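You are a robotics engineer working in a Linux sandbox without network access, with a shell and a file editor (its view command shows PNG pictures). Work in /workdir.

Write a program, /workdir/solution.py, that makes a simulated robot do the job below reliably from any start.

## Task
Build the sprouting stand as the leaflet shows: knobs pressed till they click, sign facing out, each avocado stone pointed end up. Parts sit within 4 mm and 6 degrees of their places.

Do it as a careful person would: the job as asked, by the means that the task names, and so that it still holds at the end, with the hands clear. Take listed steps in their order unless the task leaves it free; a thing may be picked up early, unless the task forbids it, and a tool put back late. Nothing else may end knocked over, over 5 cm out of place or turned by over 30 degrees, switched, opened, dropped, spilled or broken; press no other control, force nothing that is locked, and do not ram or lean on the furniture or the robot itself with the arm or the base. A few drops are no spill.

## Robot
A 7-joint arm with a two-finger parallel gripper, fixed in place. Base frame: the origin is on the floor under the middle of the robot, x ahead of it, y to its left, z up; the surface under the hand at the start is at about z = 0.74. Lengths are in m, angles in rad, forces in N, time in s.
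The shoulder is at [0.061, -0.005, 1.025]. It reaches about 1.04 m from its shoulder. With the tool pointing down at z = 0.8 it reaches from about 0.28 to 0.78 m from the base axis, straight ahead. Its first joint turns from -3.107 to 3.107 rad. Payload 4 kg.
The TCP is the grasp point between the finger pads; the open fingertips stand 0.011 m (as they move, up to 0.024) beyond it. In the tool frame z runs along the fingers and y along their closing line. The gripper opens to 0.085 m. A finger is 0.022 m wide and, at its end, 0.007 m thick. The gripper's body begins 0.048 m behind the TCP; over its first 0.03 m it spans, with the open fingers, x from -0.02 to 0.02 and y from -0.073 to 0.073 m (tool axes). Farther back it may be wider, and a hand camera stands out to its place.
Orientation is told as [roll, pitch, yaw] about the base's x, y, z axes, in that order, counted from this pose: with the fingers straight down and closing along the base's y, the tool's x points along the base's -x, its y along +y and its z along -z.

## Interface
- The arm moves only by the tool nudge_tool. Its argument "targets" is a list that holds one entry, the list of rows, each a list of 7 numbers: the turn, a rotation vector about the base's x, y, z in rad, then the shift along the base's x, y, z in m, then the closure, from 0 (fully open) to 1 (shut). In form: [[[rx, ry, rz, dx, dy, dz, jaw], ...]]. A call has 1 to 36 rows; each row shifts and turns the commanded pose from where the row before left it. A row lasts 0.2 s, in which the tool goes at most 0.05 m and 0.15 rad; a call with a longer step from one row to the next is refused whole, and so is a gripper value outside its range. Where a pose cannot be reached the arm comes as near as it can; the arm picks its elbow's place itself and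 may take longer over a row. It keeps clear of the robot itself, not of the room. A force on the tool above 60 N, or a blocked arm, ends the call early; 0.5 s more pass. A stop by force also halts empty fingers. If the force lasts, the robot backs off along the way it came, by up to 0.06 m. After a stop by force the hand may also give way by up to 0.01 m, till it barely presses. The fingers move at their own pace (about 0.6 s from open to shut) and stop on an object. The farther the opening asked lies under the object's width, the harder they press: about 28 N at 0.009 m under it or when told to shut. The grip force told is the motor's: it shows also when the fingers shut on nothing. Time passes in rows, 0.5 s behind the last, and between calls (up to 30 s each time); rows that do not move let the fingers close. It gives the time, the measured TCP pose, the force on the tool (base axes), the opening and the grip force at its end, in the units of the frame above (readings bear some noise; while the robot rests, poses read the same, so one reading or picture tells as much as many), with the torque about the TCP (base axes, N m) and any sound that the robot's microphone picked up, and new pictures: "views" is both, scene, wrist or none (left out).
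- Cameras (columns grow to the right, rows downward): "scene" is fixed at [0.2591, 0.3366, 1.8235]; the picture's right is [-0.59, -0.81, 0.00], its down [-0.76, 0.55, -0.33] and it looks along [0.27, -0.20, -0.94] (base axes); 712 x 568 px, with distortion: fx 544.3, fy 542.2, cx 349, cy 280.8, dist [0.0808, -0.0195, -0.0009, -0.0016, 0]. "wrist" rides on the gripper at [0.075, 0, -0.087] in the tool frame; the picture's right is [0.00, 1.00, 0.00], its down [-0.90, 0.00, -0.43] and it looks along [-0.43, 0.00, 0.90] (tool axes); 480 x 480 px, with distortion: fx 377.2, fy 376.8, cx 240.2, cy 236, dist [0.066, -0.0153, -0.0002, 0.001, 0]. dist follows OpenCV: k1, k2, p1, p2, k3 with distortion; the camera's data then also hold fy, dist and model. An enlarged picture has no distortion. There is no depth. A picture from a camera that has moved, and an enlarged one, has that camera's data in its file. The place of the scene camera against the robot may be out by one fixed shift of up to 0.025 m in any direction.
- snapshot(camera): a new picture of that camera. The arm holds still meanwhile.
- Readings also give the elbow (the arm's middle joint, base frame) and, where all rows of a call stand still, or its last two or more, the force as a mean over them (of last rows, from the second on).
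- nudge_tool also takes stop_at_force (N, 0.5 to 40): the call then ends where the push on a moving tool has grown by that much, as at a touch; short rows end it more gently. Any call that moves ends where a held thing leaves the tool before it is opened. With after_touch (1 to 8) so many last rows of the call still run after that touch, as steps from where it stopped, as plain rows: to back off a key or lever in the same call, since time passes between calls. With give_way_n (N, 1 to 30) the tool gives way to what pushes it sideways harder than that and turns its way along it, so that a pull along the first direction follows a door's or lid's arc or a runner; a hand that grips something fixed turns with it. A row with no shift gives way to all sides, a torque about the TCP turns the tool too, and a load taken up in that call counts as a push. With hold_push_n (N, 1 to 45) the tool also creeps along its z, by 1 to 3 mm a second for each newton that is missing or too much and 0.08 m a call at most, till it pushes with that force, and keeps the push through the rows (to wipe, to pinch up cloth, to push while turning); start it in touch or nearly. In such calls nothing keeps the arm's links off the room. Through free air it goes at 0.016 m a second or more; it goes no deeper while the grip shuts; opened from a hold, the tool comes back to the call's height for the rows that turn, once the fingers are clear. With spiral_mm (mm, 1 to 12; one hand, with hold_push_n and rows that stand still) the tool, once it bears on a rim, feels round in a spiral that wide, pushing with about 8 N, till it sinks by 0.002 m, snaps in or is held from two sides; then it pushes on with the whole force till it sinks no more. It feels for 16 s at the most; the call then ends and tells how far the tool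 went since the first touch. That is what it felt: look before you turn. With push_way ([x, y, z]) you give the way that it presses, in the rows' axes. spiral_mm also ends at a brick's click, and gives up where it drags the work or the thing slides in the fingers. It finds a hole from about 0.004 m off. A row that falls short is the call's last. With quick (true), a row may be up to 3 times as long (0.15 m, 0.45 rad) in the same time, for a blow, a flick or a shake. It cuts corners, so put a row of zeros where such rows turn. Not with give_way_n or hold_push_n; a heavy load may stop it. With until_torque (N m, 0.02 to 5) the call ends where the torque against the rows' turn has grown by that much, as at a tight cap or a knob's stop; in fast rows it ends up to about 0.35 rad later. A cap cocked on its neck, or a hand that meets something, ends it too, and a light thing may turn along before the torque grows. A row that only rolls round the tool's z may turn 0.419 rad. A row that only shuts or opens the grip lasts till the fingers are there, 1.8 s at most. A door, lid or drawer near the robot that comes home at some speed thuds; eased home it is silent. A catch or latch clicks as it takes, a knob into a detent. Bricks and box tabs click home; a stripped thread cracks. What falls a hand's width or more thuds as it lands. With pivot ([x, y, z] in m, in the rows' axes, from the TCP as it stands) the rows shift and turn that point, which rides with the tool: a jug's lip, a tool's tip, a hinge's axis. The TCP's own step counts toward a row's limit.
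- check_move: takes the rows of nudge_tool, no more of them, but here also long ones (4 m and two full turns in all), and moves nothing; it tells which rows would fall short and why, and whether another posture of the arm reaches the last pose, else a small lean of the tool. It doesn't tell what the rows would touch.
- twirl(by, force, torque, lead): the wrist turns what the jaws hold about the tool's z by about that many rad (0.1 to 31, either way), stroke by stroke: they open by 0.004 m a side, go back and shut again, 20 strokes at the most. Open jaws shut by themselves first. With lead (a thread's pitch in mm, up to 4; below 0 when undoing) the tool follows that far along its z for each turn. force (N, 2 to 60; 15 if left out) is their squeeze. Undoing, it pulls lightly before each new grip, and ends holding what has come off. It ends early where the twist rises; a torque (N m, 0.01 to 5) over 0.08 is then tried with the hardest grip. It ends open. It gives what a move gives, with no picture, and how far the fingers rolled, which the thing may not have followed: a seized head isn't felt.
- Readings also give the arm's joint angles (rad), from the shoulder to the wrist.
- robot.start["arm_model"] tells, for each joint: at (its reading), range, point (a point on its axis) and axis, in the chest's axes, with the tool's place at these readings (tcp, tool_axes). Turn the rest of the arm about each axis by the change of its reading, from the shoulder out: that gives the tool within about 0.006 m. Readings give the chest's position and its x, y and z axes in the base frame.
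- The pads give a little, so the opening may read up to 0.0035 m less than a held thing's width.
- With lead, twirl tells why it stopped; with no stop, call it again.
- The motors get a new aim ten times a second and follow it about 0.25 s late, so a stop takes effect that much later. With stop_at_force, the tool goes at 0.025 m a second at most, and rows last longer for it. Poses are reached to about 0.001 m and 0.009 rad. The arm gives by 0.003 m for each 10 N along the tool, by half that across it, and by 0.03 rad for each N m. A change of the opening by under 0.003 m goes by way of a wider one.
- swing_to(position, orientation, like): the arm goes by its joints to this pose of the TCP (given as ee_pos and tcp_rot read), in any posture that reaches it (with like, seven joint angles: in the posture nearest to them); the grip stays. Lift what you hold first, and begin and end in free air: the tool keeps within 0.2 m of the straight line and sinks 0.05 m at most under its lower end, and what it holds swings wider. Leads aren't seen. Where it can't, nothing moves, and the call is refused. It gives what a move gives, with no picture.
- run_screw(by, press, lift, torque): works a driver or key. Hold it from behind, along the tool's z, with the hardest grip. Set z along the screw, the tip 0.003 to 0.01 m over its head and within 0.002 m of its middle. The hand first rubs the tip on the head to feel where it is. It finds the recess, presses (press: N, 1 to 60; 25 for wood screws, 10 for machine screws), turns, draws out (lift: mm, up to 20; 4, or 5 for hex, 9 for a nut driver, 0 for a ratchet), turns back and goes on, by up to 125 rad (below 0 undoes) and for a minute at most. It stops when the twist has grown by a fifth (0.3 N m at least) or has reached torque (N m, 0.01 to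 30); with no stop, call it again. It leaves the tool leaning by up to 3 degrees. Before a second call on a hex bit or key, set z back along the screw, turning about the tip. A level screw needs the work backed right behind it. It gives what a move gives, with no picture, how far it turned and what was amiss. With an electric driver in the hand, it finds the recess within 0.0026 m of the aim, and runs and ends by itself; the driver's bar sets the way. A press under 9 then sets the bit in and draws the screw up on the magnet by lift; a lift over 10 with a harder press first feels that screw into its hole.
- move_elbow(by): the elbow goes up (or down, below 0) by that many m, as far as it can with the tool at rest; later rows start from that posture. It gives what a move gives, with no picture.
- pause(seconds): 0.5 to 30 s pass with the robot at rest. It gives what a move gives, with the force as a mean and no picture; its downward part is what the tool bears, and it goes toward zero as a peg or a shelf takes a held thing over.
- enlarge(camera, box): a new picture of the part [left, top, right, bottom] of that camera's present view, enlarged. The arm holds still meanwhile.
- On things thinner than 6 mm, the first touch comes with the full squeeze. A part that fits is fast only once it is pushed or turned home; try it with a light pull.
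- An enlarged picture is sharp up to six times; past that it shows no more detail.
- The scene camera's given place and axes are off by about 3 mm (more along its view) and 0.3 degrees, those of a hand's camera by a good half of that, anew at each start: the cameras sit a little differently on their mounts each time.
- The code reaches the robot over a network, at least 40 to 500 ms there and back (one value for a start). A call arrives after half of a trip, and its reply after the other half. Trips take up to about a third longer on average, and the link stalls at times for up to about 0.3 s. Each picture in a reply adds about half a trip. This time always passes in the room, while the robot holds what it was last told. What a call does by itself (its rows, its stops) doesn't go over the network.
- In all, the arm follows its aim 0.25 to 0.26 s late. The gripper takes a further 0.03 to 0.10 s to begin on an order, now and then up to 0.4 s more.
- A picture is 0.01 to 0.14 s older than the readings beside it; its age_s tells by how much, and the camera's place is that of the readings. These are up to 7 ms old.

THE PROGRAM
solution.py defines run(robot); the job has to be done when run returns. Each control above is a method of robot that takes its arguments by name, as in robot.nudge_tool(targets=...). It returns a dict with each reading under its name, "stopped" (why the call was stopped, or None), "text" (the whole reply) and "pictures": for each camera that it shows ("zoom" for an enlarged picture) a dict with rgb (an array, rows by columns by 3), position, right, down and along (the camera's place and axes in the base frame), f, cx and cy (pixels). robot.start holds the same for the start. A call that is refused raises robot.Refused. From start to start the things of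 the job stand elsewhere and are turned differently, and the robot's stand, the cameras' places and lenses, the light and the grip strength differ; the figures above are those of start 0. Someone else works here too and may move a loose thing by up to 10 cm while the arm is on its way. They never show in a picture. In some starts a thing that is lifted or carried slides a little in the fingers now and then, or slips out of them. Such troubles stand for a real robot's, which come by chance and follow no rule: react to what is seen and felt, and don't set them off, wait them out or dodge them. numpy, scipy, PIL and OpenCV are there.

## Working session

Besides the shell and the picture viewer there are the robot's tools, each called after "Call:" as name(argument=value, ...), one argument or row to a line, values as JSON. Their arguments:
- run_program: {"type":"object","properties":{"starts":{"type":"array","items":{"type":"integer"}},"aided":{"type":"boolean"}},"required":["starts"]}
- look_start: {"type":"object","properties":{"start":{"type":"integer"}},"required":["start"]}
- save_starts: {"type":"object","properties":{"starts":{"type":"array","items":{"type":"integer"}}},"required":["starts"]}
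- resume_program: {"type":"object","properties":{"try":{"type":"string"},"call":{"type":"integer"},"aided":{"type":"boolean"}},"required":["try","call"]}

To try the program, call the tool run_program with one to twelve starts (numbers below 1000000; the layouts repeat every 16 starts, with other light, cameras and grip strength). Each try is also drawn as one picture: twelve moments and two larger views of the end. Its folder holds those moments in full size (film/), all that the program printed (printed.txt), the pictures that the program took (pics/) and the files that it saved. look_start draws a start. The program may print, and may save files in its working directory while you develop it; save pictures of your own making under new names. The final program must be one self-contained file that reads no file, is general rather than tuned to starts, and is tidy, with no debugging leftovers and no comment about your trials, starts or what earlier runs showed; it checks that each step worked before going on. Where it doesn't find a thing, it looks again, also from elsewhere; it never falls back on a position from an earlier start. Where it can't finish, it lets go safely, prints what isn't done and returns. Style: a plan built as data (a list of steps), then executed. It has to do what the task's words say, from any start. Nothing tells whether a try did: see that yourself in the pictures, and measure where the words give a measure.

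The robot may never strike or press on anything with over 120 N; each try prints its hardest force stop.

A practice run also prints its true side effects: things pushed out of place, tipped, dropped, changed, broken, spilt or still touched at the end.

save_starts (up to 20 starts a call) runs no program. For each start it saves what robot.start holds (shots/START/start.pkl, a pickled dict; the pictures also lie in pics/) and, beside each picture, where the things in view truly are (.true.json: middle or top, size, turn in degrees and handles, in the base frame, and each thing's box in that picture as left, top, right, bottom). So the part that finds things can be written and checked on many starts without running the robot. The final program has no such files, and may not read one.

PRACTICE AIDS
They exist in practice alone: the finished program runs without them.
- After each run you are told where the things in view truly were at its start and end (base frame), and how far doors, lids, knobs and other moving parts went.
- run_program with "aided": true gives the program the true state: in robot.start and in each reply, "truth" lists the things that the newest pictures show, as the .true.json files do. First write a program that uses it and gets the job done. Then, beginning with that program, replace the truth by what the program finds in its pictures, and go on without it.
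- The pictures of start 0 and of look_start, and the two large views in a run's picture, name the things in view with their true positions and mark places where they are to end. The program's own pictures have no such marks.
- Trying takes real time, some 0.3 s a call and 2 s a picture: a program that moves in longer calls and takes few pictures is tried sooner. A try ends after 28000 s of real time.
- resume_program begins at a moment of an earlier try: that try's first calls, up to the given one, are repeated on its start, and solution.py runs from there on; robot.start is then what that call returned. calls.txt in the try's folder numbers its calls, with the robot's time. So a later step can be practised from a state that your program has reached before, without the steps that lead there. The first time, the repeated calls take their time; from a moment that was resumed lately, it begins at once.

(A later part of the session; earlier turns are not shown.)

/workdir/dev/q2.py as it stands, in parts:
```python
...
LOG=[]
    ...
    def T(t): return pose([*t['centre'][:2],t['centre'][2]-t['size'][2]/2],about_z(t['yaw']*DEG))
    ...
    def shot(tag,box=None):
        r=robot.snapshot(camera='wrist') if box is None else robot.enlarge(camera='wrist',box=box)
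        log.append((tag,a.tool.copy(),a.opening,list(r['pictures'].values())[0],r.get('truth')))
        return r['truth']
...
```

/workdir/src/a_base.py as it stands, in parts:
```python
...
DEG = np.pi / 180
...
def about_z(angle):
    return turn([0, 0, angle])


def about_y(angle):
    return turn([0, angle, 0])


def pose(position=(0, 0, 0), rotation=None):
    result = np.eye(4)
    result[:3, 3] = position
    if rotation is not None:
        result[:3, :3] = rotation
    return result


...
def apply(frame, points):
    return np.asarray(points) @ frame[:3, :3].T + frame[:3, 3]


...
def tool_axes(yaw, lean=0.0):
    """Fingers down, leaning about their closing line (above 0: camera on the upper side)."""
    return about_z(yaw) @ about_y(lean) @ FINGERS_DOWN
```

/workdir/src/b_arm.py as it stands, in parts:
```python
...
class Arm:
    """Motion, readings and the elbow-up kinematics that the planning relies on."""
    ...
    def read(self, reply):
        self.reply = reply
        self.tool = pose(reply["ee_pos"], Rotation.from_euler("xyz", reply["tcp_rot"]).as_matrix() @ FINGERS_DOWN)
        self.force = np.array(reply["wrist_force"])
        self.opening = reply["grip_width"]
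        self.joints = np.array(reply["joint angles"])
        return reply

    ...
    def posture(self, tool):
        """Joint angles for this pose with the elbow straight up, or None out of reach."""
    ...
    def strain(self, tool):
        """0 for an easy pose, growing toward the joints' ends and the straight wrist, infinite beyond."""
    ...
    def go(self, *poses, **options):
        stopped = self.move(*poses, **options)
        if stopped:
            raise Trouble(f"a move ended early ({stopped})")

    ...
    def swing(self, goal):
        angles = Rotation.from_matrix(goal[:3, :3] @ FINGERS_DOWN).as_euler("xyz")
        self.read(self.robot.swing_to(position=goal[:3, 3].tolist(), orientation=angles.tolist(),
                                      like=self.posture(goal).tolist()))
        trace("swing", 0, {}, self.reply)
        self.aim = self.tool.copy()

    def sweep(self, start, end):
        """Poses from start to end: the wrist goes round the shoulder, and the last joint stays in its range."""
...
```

```bash
cd /workdir && cat dev/q2.py dev/cal0.py dev/mont.py
```

```text
import pickle
np.set_printoptions(precision=1,suppress=True,linewidth=170)
LOG=[]
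def trace(what,n,opt,r):
    extra=[l for l in r['text'].split('\n') if l.split(':')[0] not in('clock','ee_pos','tcp_rot','wrist_force','ft_torque','grip_width','grasp_force','joint angles','elbow','chest position','chest axes','mean force') and not l.startswith(('truth','joints allow','stopped'))]
    print('   ',what,n,opt or '',r['clock'],np.array(r['ee_pos'])*1e3,'F',r['wrist_force'],'w',round(r['grip_width']*1e3,1),r['grasp_force'],(r['stopped'] or '')[:60],extra or '')
    LOG.append({k:v for k,v in r.items() if k!='pictures'})
K=dict(board=(.056,[0,np.pi],.045,.06,.09),sign=(.004,[0,np.pi],.036,.048,.058),deck=(.058,[0,np.pi],-.004,.004,.008),knob=(.022,None,.003,.012,.021),
 beaker=(.044,None,.066,.08,.092),collar=(.054,None,.004,.014,.02),stone=(.038,None,.0155,.019,.046))
def run(robot):
    a=Arm(robot); log=[]
    def T(t): return pose([*t['centre'][:2],t['centre'][2]-t['size'][2]/2],about_z(t['yaw']*DEG))
    known={}
    for t in robot.start['truth']: known.setdefault(t['name'].split()[-1],[]).append(t)
    def upd(tr,k,i):
        c=[t for t in tr if t['name'].endswith(k) and t['foot_top_z'][0]<.756 and (k!='board' or t['foot_top_z'][0]<.748)]
        if not c: print('  ## unseen',k); return
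        t=min(c,key=lambda t:length(np.array(t['centre'])-known[k][i]['centre']))
        d=length(np.array(t['centre'])-known[k][i]['centre'])
        if d>.002: print('  ## moved',k,known[k][i]['centre'],'->',t['centre'],t['yaw'],t['tilt'])
        if d<.11: known[k][i]=t
    def shot(tag,box=None):
        r=robot.snapshot(camera='wrist') if box is None else robot.enlarge(camera='wrist',box=box)
        log.append((tag,a.tool.copy(),a.opening,list(r['pictures'].values())[0],r.get('truth')))
        return r['truth']
    seats=[('board',(.12,.008,.012)),('board',(-.12,.008,.012)),('sign',(0,-.0414,.012)),('deck',(0,.008,.082)),('knob',(.12,.008,.09)),('knob',(-.12,.008,.09))]+[(k,(x,.008,z)) for k,z in(('beaker',.03),('collar',.114),('stone',.119)) for x in(0,.072,-.072)]
    a.swing(pose([.5,.2,1.0],tool_axes(np.pi)))
    used={}
    def travel(goal):
        up=a.aim.copy(); up[2,3]=max(.97,up[2,3]); g=goal.copy(); g[2,3]=.97
        a.go(up,*a.sweep(up,g),goal,rest=1,step=.048)
    for kind,seat in seats:
      try:
        i=used[kind]=used.get(kind,-1)+1
        w,yaws,zlow,hc,hh=K[kind]
        def held(tr,G):
            c=[t for t in tr if t['name'].endswith(kind)]; e=(a.tool@inverse(G)@[0,0,hh/2,1])[:3]
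            if c:
                t=min(c,key=lambda t:length(t['centre']-e)); print('  held',a.tool[:3,:3].T@(t['centre']-e)*1e3,t['yaw'],t['tilt'],'w',round(a.opening*1e3,1))
        def plan():
            t=known[kind][i]; P=T(t); B=T(known['base'][0]); best=(np.inf,)
            for phi in (yaws or np.arange(0,6.28,np.pi/8)):
              for lean in np.arange(0,55,5)*DEG:
                R=tool_axes(phi,lean); tip=max(zlow+.011*np.sin(lean),0-1)
                c=np.array([0,0,hc]); tipp=c+R[:,2]*(hc-tip)/np.cos(lean)
                G=pose(tipp-R[:,2]*fingertip(w),R)
                s1=a.strain(P@G)+a.strain(raised(P@G,.18))
                if not np.isfinite(s1): continue
                for al in ([0] if kind=='sign' else [0,np.pi] if yaws else np.array([0,np.pi])-phi):
                    D=B@pose(seat,about_z(al))
                    c=s1+a.strain(D@G)+lean*2
                    if not yaws:
                        for k2,l in known.items():
                            for o in l:
                                if o is not t and k2 in('beaker',):
                                    v=inverse(P@G)@[*o['centre'][:2],.83,1]
                                    if abs(v[0])<.06 and abs(v[1])<.1 or (0<v[0]<.12 and abs(v[1])<.04): c+=3
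                    if c<best[0]: best=(c,P@G,D@G,lean,G)
            return best
        best=plan()
        if len(best)==1: print('NO PLAN',kind); continue
        print('==',kind,known[kind][i]['centre'],'lean',round(best[3]/DEG),round(best[0],2))
        a.jaw=float(max(0,1-(w+.018)/FULL_OPENING))
        travel(raised(best[1],.06)); upd(shot('pre_'+kind),kind,i)
        best=plan(); _,pick,put,lean,G=best
        travel(raised(pick,.06)) if length(pick[:2,3]-a.aim[:2,3])>.003 else None
        a.go(raised(pick,.02),pick,step=.02); a.trim(pick,.0008); held(a.reply['truth'],G)
        a.set_opening(w-.012,rest=0); a.holding=a.opening-.003; held(a.reply['truth'],G)
        a.go(raised(pick,.04),step=.02); held(a.reply['truth'],G)
        dep=dict(board=.018,sign=.018,deck=.02,knob=.012,beaker=.06,collar=.008,stone=.015)[kind]
        travel(raised(put,dep+.025))
        tr=shot('hand_'+kind); held(tr,G); upd(tr,'base',0)
        t=min([t for t in tr if t['name'].endswith(kind)],key=lambda t:length(t['centre']-a.tool[:3,3]))
        off=np.array(t['centre'])-(a.tool@inverse(G)@[0,0,hh/2,1])[:3]
        if length(off)>.0012: put=shifted(put,-off)
        pre=raised(put,dep+.003); a.go(pre,step=.02,rest=1); a.trim(pre)
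        st=a.move(raised(put,-.004),step=.005,stop_at_force=6 if kind!='stone' else 3)
        print('  depth',(a.tool[:3,3]-put[:3,3])*1e3)
        if a.tool[2,3]-put[2,3]>.005 and kind in('board','sign','deck','beaker'):
            a.send(a.rest_rows(2),hold_push_n=10,spiral_mm=5,push_way=[0,0,-1]); a.aim=a.tool.copy(); print('  depth',(a.tool[:3,3]-put[:3,3])*1e3)
        if kind=='knob':
            for F in (15,22,30,40):
                a.move(raised(put,-.015),step=.003,stop_at_force=F); print('  depth',(a.tool[:3,3]-put[:3,3])*1e3)
                if 'click' in a.reply['text']: break
        a.holding=None
        a.set_opening(w+.008,rest=0); a.go(raised(a.aim,.05),step=.03)
        tr=a.reply['truth']; B=T(known['base'][0])
        t=min([t for t in tr if t['name'].endswith(kind)],key=lambda t:length(t['centre']-a.tool[:3,3]))
        print('  rel',(inverse(B)@[*t['centre'],1])[:3]*1e3,t['yaw'],t['tilt'],t['foot_top_z'])
        if length((inverse(B)@[*t['centre'],1])[:3]-seat-UP*hh/2)>.008: print('FAILED')
      except Trouble as e:
        print('TROUBLE',e); a.holding=None; a.pause(); a.pause(); print([(t['centre'],t['yaw'],t['tilt']) for t in robot.snapshot(camera='scene')['truth'] if t['name'].endswith(kind)])
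        a.set_opening(.07); a.go(raised(a.aim,.05))
    travel(pose([.4,-.1,1.05],tool_axes(np.pi)))
    pickle.dump((log,LOG),open('log.pkl','wb'))
import pickle,numpy as np,cv2
from scipy.spatial.transform import Rotation as Rot
from scipy.optimize import least_squares
from scipy.ndimage import map_coordinates,gaussian_filter1d
np.set_printoptions(precision=3,suppress=True,linewidth=150)
R0=np.diag([-1.,1,-1])
def rv(v): return Rot.from_rotvec(v).as_matrix()
L=pickle.load(open('/workdir/runs/004_start14/log.pkl','rb'))
def ortho(M):
    u,_,vt=np.linalg.svd(M); return u@vt
def proj(c,C,p,P,fs=1):
    X=(P-p)@C; x=X[:,0]/X[:,2]; y=X[:,1]/X[:,2]
    if 'dist' in c:
        k1,k2,p1,p2,k3=c['dist']; r=x*x+y*y; k=1+k1*r+k2*r*r
        x,y=x*k+2*p1*x*y+p2*(r+2*x*x),y*k+p1*(r+2*y*y)+2*p2*x*y
    return np.c_[fs*c['f']*x+c['cx'],fs*c.get('fy',c['f'])*y+c['cy']]
def rect(cx,cy,a,b,z,n):
    P=[];T=[]
    for s in(-1,1):
        for t in np.linspace(-.85,.85,max(2,int(a*n))): P.append([cx+t*a,cy+s*b,z]);T.append([1,0,0])
        for t in np.linspace(-.85,.85,max(2,int(b*n))): P.append([cx+s*a,cy+t*b,z]);T.append([0,1,0])
    return np.array(P),np.array(T,float)
def model(g):
    parts=[rect(0,0,.142,.056,.03,250),rect(g[0],g[1],g[2],g[3],.03,400),rect(-g[0],g[1],g[2],g[3],.03,400),rect(0,g[4],g[5],g[6],.03,400)]
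    return np.vstack([p[0] for p in parts]),np.vstack([p[1] for p in parts])
G0=np.array([.12,.008,.007,.03,-.042,.042,.004])
N=len(model(G0)[0])
def model2(g):
    e=np.eye(7)*1e-6
    P,T=model(G0)
    return P+sum((g[i]-G0[i])*J[i] for i in range(7)),T
J=[(model(G0+np.eye(7)[i]*1e-7)[0]-model(G0)[0])/1e-7 for i in range(7)]
V=[l for l in L if l[0] in('base','slot','sslot','deck')]
CAM=np.array([[0,1,0],[-.9023,0,-.4313],[-.4313,0,.9023]]).T
def campose(l,x,mode):
    c=l[4]
    if mode=='ee':
        R=Rot.from_euler('xyz',l[2]).as_matrix()@R0
        C=R@ortho(CAM); p=np.array(l[1])+R@[.075,0,-.0874]
    else:
        C=ortho(np.array([c['right'],c['down'],c['along']]).T); p=c['position']
    return C@rv(x[3:6]),p+C@x[:3]
def world(x):
    P,T=model2(G0+x[10:17]); R=rv([x[17],x[18],x[9]]); return P@R.T+x[6:9],T@R.T
def meas(x,mode,w):
    P,T=world(x); out=[]
    for l in V:
        C,p=campose(l,x,mode); c=l[4]
        u=proj(c,C,p,P,1+x[19]); t=proj(c,C,p,P+T*1e-4,1+x[19])-u; t/=np.linalg.norm(t,axis=1)[:,None]; n=np.c_[-t[:,1],t[:,0]]
        ww=w*c['f']/377
        s=np.arange(-ww-1,ww+1.01,.25); S=u[:,None]+s[None,:,None]*n[:,None]
        im=c['rgb'].astype(float)
        pr=np.stack([map_coordinates(im[...,k],[S[...,1],S[...,0]],order=3,mode='nearest') for k in range(3)],-1)
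        g=np.linalg.norm(gaussian_filter1d(pr,2,axis=1,order=1),axis=2)[:,4:-4]; s=s[4:-4]
        k=g.argmax(1); ok=(k>0)&(k<len(s)-1)&(u>3).all(1)&(u<476).all(1)&(g.max(1)>1)&(pr.sum(2).max(1)>200)
        k=np.clip(k,1,len(s)-2); i=np.arange(len(k)); a,b,cc=g[i,k-1],g[i,k],g[i,k+1]
        d=s[k]+.25*.5*(a-cc)/(a-2*b+cc-1e-9)
        if 'dist' not in c or 1: ok&=(i<98)|('dist' not in c)
        out.append((ok,u+d[:,None]*n,n))
    return out
def res(x,M,mode,split=False):
    P,T=world(x); r=[]
    for l,(ok,u,n) in zip(V,M):
        C,p=campose(l,x,mode); r.append((((proj(l[4],C,p,P,1+x[19])-u)*n).sum(1))[ok]*377/l[4]['f'])
    return r if split else np.concatenate(r+[x[17:19]*PR,[x[19]*PF]])
if __name__=='__main__':
  for mode,PR,PF in(('given',1e5,1e5),('given',1,1),('ee',1e5,1e5),('ee',1,1)):
    x=np.zeros(20); x[6:10]=[.55,.225,.74,-np.pi/2]
    for w in(5,3,1.5,1,1):
        M=meas(x,mode,w); x=least_squares(res,x,args=(M,mode),loss='soft_l1',f_scale=.2,x_scale=1e-3).x
    print(mode,'cam t',x[:3]*1e3,'r',np.degrees(x[3:6]),'base',x[6:9]*1e3,np.degrees(x[[9,17,18]]),'f',x[19]*100,'\n g',(G0+x[10:17])*1e3)
    print(np.array([np.median(abs(r)) for r in res(x,M,mode,True)]))
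import sys,cv2,numpy as np
def mont(files,out,cols=4,w=None):
    ims=[cv2.imread(f) if isinstance(f,str) else f for f in files]
    if w: ims=[cv2.resize(i,(w,int(i.shape[0]*w/i.shape[1])),interpolation=cv2.INTER_AREA) for i in ims]
    H=max(i.shape[0] for i in ims); W=max(i.shape[1] for i in ims)
    rows=-(-len(ims)//cols); o=np.zeros((rows*H,cols*W,3),np.uint8)
    for k,i in enumerate(ims):
        o[k//cols*H:k//cols*H+i.shape[0],k%cols*W:k%cols*W+i.shape[1]]=i
        if isinstance(files[k],str): cv2.putText(o,files[k].split('/')[-1][:-4],(k%cols*W+3,k//cols*H+14),0,0.45,(0,0,255),1)
    cv2.imwrite(out,o)
if __name__=='__main__':
    mont(sys.argv[4:],sys.argv[1],int(sys.argv[2]),int(sys.argv[3]))
```

View /workdir/start0/pics/000_scene.png

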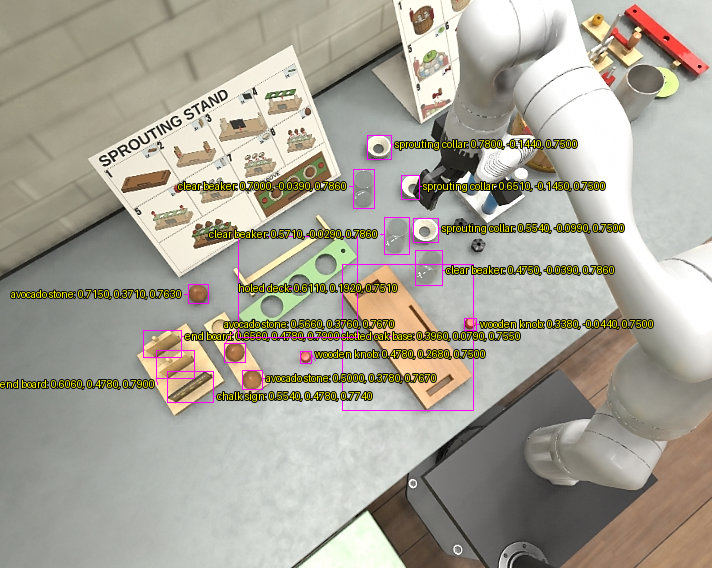

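```bash
cd /workdir && ls runs/009_start15 runs/009_start15/pics | head -60; ls shots/0 shots/0/pics; python3 -c "
import pickle
s=pickle.load(open('shots/0/start.pkl','rb'))
print(s.keys()); print(s['text'][:1500])
for k,v in s['pictures'].items(): print(k,{a:(b if a!='rgb' else b.shape) for a,b in v.items()})
"; cat shots/0/pics/*scene.true.json | head -c 5000
```

```text
runs/009_start15:
calls.txt
film
film.png
log.pkl
pics
printed.txt
solution.py

runs/009_start15/pics:
000_scene.json
000_scene.png
000_wrist.json
000_wrist.png
004_wrist.json
004_wrist.png
012_wrist.json
012_wrist.png
021_wrist.json
021_wrist.png
027_wrist.json
027_wrist.png
035_wrist.json
035_wrist.png
042_wrist.json
042_wrist.png
052_wrist.json
052_wrist.png
059_wrist.json
059_wrist.png
072_wrist.json
072_wrist.png
079_wrist.json
079_wrist.png
094_wrist.json
094_wrist.png
103_wrist.json
103_wrist.png
116_wrist.json
116_wrist.png
123_wrist.json
123_wrist.png
134_wrist.json
134_wrist.png
140_wrist.json
140_wrist.png
151_wrist.json
151_wrist.png
159_wrist.json
159_wrist.png
168_wrist.json
168_wrist.png
175_wrist.json
175_wrist.png
186_wrist.json
186_wrist.png
192_wrist.json
192_wrist.png
201_wrist.json
201_wrist.png
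shots/0:
pics
start.pkl

shots/0/pics:
000_scene.json
000_scene.png
000_scene.true.json
000_wrist.json
000_wrist.png
000_wrist.true.json
dict_keys(['stopped', 'text', 'clock', 'ee_pos', 'tcp_rot', 'wrist_force', 'ft_torque', 'grip_width', 'grasp_force', 'joint angles', 'elbow', 'chest position', 'chest axes', 'pictures', 'arm_model'])
clock: 0.0
ee_pos: [0.4913, -0.0445, 1.0942]
tcp_rot: [0.0, 0.0, 0.0]
wrist_force: [-0.2, -1.4, -0.3]
ft_torque: [0.0, 0.01, 0.02]
grip_width: 0.0852
grasp_force: 0.0
joint angles: [0.281, 0.305, 0.553, 1.374, -0.159, 1.506, -2.88]
elbow: [0.1872, 0.0331, 1.4244]
chest position: [-0.0, 0.0001, 1.0248]
chest axes: [[1.0, 0.0004, 0.0], [-0.0004, 1.0, 0.0], [0.0, 0.0, 1.0]]
scene {'position': array([0.2591, 0.3366, 1.8235]), 'right': array([-0.5875, -0.8093,  0.    ]), 'down': array([-0.7632,  0.554 , -0.3325]), 'along': array([ 0.269 , -0.1953, -0.9431]), 'f': 544.3, 'cx': 349.0, 'cy': 280.8, 'fy': 542.2, 'dist': array([ 0.0808, -0.0195, -0.0009, -0.0016,  0.    ]), 'model': 'radial', 'age_s': 0.024, 'rgb': (568, 712, 3)}
wrist {'position': array([ 0.4164, -0.0436,  1.1814]), 'right': array([-1.5e-03,  1.0e+00, -3.0e-04]), 'down': array([0.9023, 0.0015, 0.4313]), 'along': array([ 4.313e-01,  3.000e-04, -9.023e-01]), 'f': 377.2, 'cx': 240.2, 'cy': 236.0, 'fy': 376.8, 'dist': array([ 0.066 , -0.0153, -0.0002,  0.001 ,  0.    ]), 'model': 'radial', 'age_s': 0.023, 'rgb': (480, 480, 3)}
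{"time_s": 0.0, "things": [{"name": "slotted oak base", "centre": [0.396, 0.079, 0.755], "size": [0.284, 0.112, 0.03], "yaw": -1.0, "tilt": 0, "foot_top_z": [0.74, 0.77], "box": [342, 264, 473, 410]}, {"name": "end board", "centre": [0.606, 0.478, 0.79], "size": [0.01, 0.056, 0.09], "yaw": 0.0, "tilt": 0, "foot_top_z": [0.745, 0.835], "box": [156, 350, 194, 378]}, {"name": "end board", "centre": [0.656, 0.478, 0.79], "size": [0.01, 0.056, 0.09], "yaw": 0.0, "tilt": 0, "foot_top_z": [0.745, 0.835], "box": [143, 330, 181, 357]}, {"name": "chalk sign", "centre": [0.554, 0.478, 0.774], "size": [0.08, 0.004, 0.058], "yaw": -90.0, "tilt": 0, "foot_top_z": [0.745, 0.803], "box": [167, 371, 213, 402]}, {"name": "holed deck", "centre": [0.611, 0.192, 0.751], "size": [0.272, 0.058, 0.008], "yaw": -86.0, "tilt": 14, "foot_top_z": [0.74, 0.762], "box": [238, 236, 357, 337]}, {"name": "clear beaker", "centre": [0.475, -0.039, 0.786], "size": [0.044, 0.044, 0.092], "yaw": -83.0, "tilt": 0, "foot_top_z": [0.74, 0.832], "box": [415, 250, 442, 285]}, {"name": "sprouting collar", "centre": [0.554, -0.099, 0.75], "size": [0.054, 0.054, 0.02], "yaw": -90.0, "tilt": 0, "foot_top_z": [0.74, 0.76], "box": [413, 218, 438, 242]}, {"name": "avocado stone", "centre": [0.5, 0.378, 0.767], "size": [0.038, 0.038, 0.046], "yaw": -92.0, "tilt": 0, "foot_top_z": [0.744, 0.791], "box": [242, 370, 262, 389]}, {"name": "clear beaker", "centre": [0.571, -0.029, 0.786], "size": [0.044, 0.044, 0.092], "yaw": -94.0, "tilt": 0, "foot_top_z": [0.74, 0.832], "box": [384, 217, 409, 254]}, {"name": "sprouting collar", "centre": [0.651, -0.145, 0.75], "size": [0.054, 0.054, 0.02], "yaw": -63.0, "tilt": 0, "foot_top_z": [0.74, 0.76], "box": [401, 175, 419, 199]}, {"name": "avocado stone", "centre": [0.566, 0.376, 0.767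], "size": [0.038, 0.038, 0.046], "yaw": -92.0, "tilt": 0, "foot_top_z": [0.744, 0.791], "box": [224, 343, 245, 362]}, {"name": "clear beaker", "centre": [0.7, -0.039, 0.786], "size": [0.044, 0.044, 0.092], "yaw": 88.0, "tilt": 0, "foot_top_z": [0.74, 0.832], "box": [353, 169, 374, 208]}, {"name": "sprouting collar", "centre": [0.78, -0.144, 0.75], "size": [0.054, 0.054, 0.02], "yaw": 32.0, "tilt": 0, "foot_top_z": [0.74, 0.76], "box": [367, 135, 391, 159]}, {"name": "avocado stone", "centre": [0.715, 0.371, 0.763], "size": [0.038, 0.038, 0.046], "yaw": -7.0, "tilt": 0, "foot_top_z": [0.74, 0.787], "box": [188, 284, 208, 303]}, {"name": "wooden knob", "centre": [0.338, -0.044, 0.75], "size": [0.022, 0.022, 0.021], "yaw": -61.0, "tilt": 0, "foot_top_z": [0.74, 0.761], "box": [464, 318, 476, 330]}, {"name": "wooden knob", "centre": [0.478, 0.268, 0.75], "size": [0.022, 0.022, 0.021], "yaw": -72.0, "tilt": 0, "foot_top_z": [0.74, 0.761], "box": [300, 351, 311, 363]}]}
```

```bash
cd /workdir && python3 dev/mont.py pics/m1.png 5 380 $(ls runs/009_start15/pics/*wrist.png | sed -n '2,21p')
```

```text
(no output)
```

View /workdir/pics/m1.png

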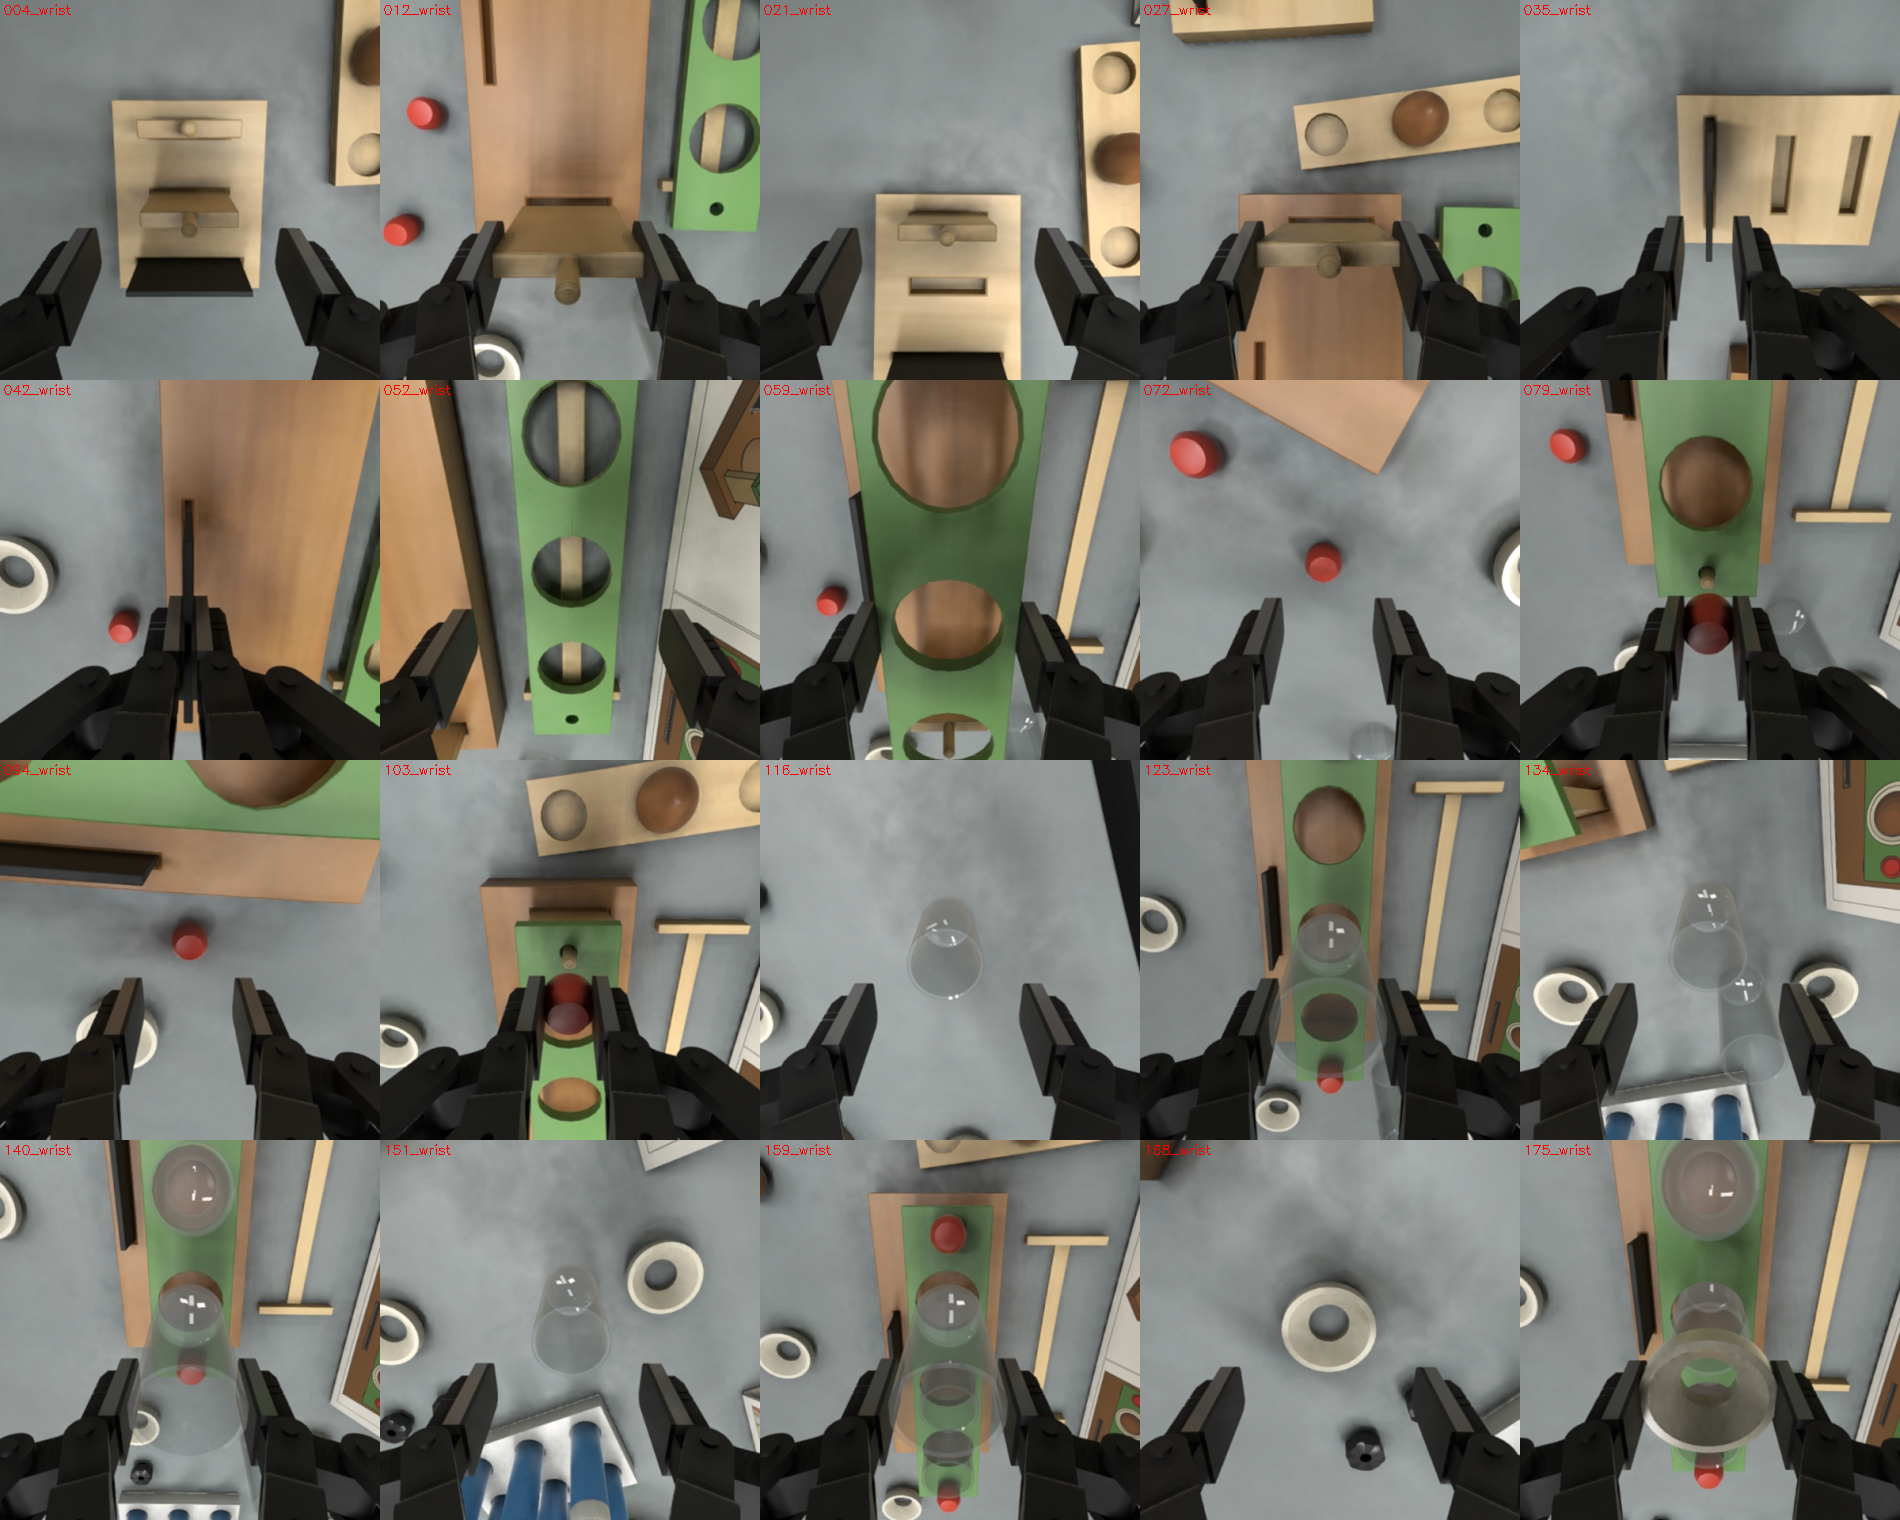

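```bash
cd /workdir && df -h . | tail -1 && sed -i '/trace(/d' src/b_arm.py && cat > dev/spy.py <<'EOF'


# ================================================================ development harness
import pickle as _pickle, sys as _sys, io as _io, time as _time, traceback as _tb
class _Spy:
    def __init__(s, robot, hide):
        s.r = robot; s.hide = hide; s.Refused = robot.Refused; s.log = []; s.out = []
        s.start = s.keep('start', {}, robot.start)
    def keep(s, name, kw, r):
        e = {k: v for k, v in r.items() if k not in ('pictures', 'text')}
        e['call'] = name; e['kw'] = kw; e['cpu'] = _time.process_time()
        e['pictures'] = {k: {a: b for a, b in v.items() if a != 'rgb'} for k, v in (r.get('pictures') or {}).items()}
        e['text'] = '\n'.join(l for l in r['text'].split('\n') if not l.startswith('truth'))
        s.log.append(e); s.truth = r.get('truth')
        return {k: v for k, v in r.items() if not (s.hide and k == 'truth')}
    def __getattr__(s, name):
        def f(**kw):
            try: r = getattr(s.r, name)(**kw)
            except s.Refused as e:
                s.log.append(dict(call=name, kw=kw, refused=str(e), pictures={})); raise
            return s.keep(name, kw, r)
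        return f
_inner = run
def run(robot):
    global print, SPY
    spy = SPY = _Spy(robot, globals().get('HIDE', True))
    import builtins
    def print(*a, **k):
        b = _io.StringIO(); builtins.print(*a, file=b, **k); spy.out.append((len(spy.log) - 1, b.getvalue()))
    try: _inner(spy)
    except Exception: print(_tb.format_exc())
    finally:
        _pickle.dump(dict(log=spy.log, out=spy.out, notes=globals().get('NOTES')), open('log.pkl', 'wb'))
        open('out.txt', 'w').write(''.join(f'[{n}] {t}' for n, t in spy.out))
        builtins.print(spy.out[-1][1][-200:] if spy.out else '')
EOF
python3 - <<'EOF'
import re
s=open('dev/q2.py').read()
s=s[s.index('K=dict'):]
s='HIDE=False\nNOTES=[]\nnp.set_printoptions(precision=1,suppress=True,linewidth=170)\n'+s
s=s.replace("log.append((tag,a.tool.copy(),a.opening,list(r['pictures'].values())[0],r.get('truth')))","NOTES.append((tag,len(SPY.log)-1))")
s=s.replace("    pickle.dump((log,LOG),open('log.pkl','wb'))\n","")
s=s.replace("    a.swing(pose([.5,.2,1.0],tool_axes(np.pi)))\n",'''    MOUNT=pose([.075,0,-.0874],about_y(-np.arcsin(.4313))@about_z(np.pi/2))
    def from_eye(eye,yaw,lean):
        R=tool_axes(yaw,lean); return pose(np.array(eye)-R@MOUNT[:3,3],R)
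    def onto(p,d,yaw,lean):
        R=tool_axes(yaw,lean); return from_eye(np.array(p)-d*(R@MOUNT[:3,:3]@[0,-.12,1]),yaw,lean)
    S=[from_eye([.06+r*np.cos(b*DEG),r*np.sin(b*DEG),z],b*DEG+np.pi,l*DEG) for r,z,l,bs in((.42,1.19,15,(-25,0,25,50,72)),(.68,1.19,27,(52,36,19,2,-15))) for b in bs]
    a.swing(S[0]); 
    for g in S:
        a.go(*a.sweep(a.aim,g),rest=2); shot('survey')
    B=T(known['base'][0]); c=apply(B,[0,0,.03]); az=np.arctan2(c[1],c[0]-.06)
    for dy,l in((-100,10),(-50,40),(0,0),(0,40),(50,15),(100,35)):
        g=onto(c,.31,az+np.pi+dy*DEG,l*DEG); print(dy,l,a.strain(g),g[:3,3])
        if np.isfinite(a.strain(g)): a.go(*a.sweep(a.aim,g),rest=2); shot('cal')
''')
s=s.replace("for lean in np.arange(0,55,5)*DEG:","for lean in np.arange(-20,55,5)*DEG:").replace("tip=max(zlow+.011*np.sin(lean),0-1)","tip=zlow+.011*abs(np.sin(lean))").replace("+lean*2","+abs(lean)*2")
s=s.replace("        print('==',kind","        NOTES.append(('part_'+kind,len(SPY.log)-1)); print('==',kind")
s=s.replace("if 'click' in a.reply['text']: break","if 'snap' in a.reply['text']: break").replace("for F in (15,22,30,40):","for F in (() if 'snap' in a.reply['text'] else (12,22)):")
open('dev/q3.py','w').write(s)
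EOF
cat src/a_base.py src/b_arm.py dev/q3.py dev/spy.py > solution.py
python3 - <<'EOF'
import pickle,numpy as np,sys
sys.path.insert(0,'/workdir')
from solution import *
class R: pass
for n in (0,5,9):
  r=R(); r.start=pickle.load(open(f'/workdir/shots/{n}/start.pkl','rb')); a=Arm(r)
  MOUNT=pose([.075,0,-.0874],about_y(-np.arcsin(.4313))@about_z(np.pi/2))
  def from_eye(eye,yaw,lean):
        R=tool_axes(yaw,lean); return pose(np.array(eye)-R@MOUNT[:3,3],R)
  S=[from_eye([.06+r*np.cos(b*DEG),r*np.sin(b*DEG),z],b*DEG+np.pi,l*DEG) for r,z,l,bs in((.42,1.19,15,(-25,0,25,50,72)),(.68,1.19,27,(52,36,19,2,-15))) for b in bs]
  print(a.shoulder.round(3).tolist(),[round(a.strain(g),2) for g in S],S[0][:3,3].tolist(),a.posture(S[0]).round(2).tolist(),a.posture(S[6]).round(2).tolist())
print(MOUNT.round(2).tolist())
EOF
```

```text
/dev/vda        252G  1.7G   80G   2% /
[0.062, -0.005, 1.025] [0.0, 0.0, 0.0, 0.0, 0.0, 0.0, 0.0, 0.0, 0.0, 0.0] [0.39549370637973036, -0.15644328454767278, 1.0861666543996462] [-0.42, -0.05, 0.0, 1.81, 0.0, 1.12, -0.02] [0.64, 0.5, 0.0, 1.2, 0.01, 0.97, -0.01]
[0.056, -0.004, 1.025] [0.0, 0.0, 0.0, 0.0, 0.0, 0.0, 0.0, 0.0, 0.0, 0.0] [0.39549370637973036, -0.15644328454767278, 1.0861666543996462] [-0.42, -0.04, 0.0, 1.8, 0.0, 1.12, -0.02] [0.63, 0.51, 0.0, 1.18, 0.0, 0.98, -0.0]
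[0.062, -0.005, 1.025] [0.0, 0.0, 0.0, 0.0, 0.0, 0.0, 0.0, 0.0, 0.0, 0.0] [0.39549370637973036, -0.15644328454767278, 1.0861666543996462] [-0.42, -0.05, 0.0, 1.82, 0.0, 1.12, -0.02] [0.64, 0.5, 0.0, 1.2, 0.01, 0.97, -0.01]
[[0.0, -0.9, -0.43, 0.08], [1.0, 0.0, 0.0, 0.0], [0.0, -0.43, 0.9, -0.09], [0.0, 0.0, 0.0, 1.0]]
```

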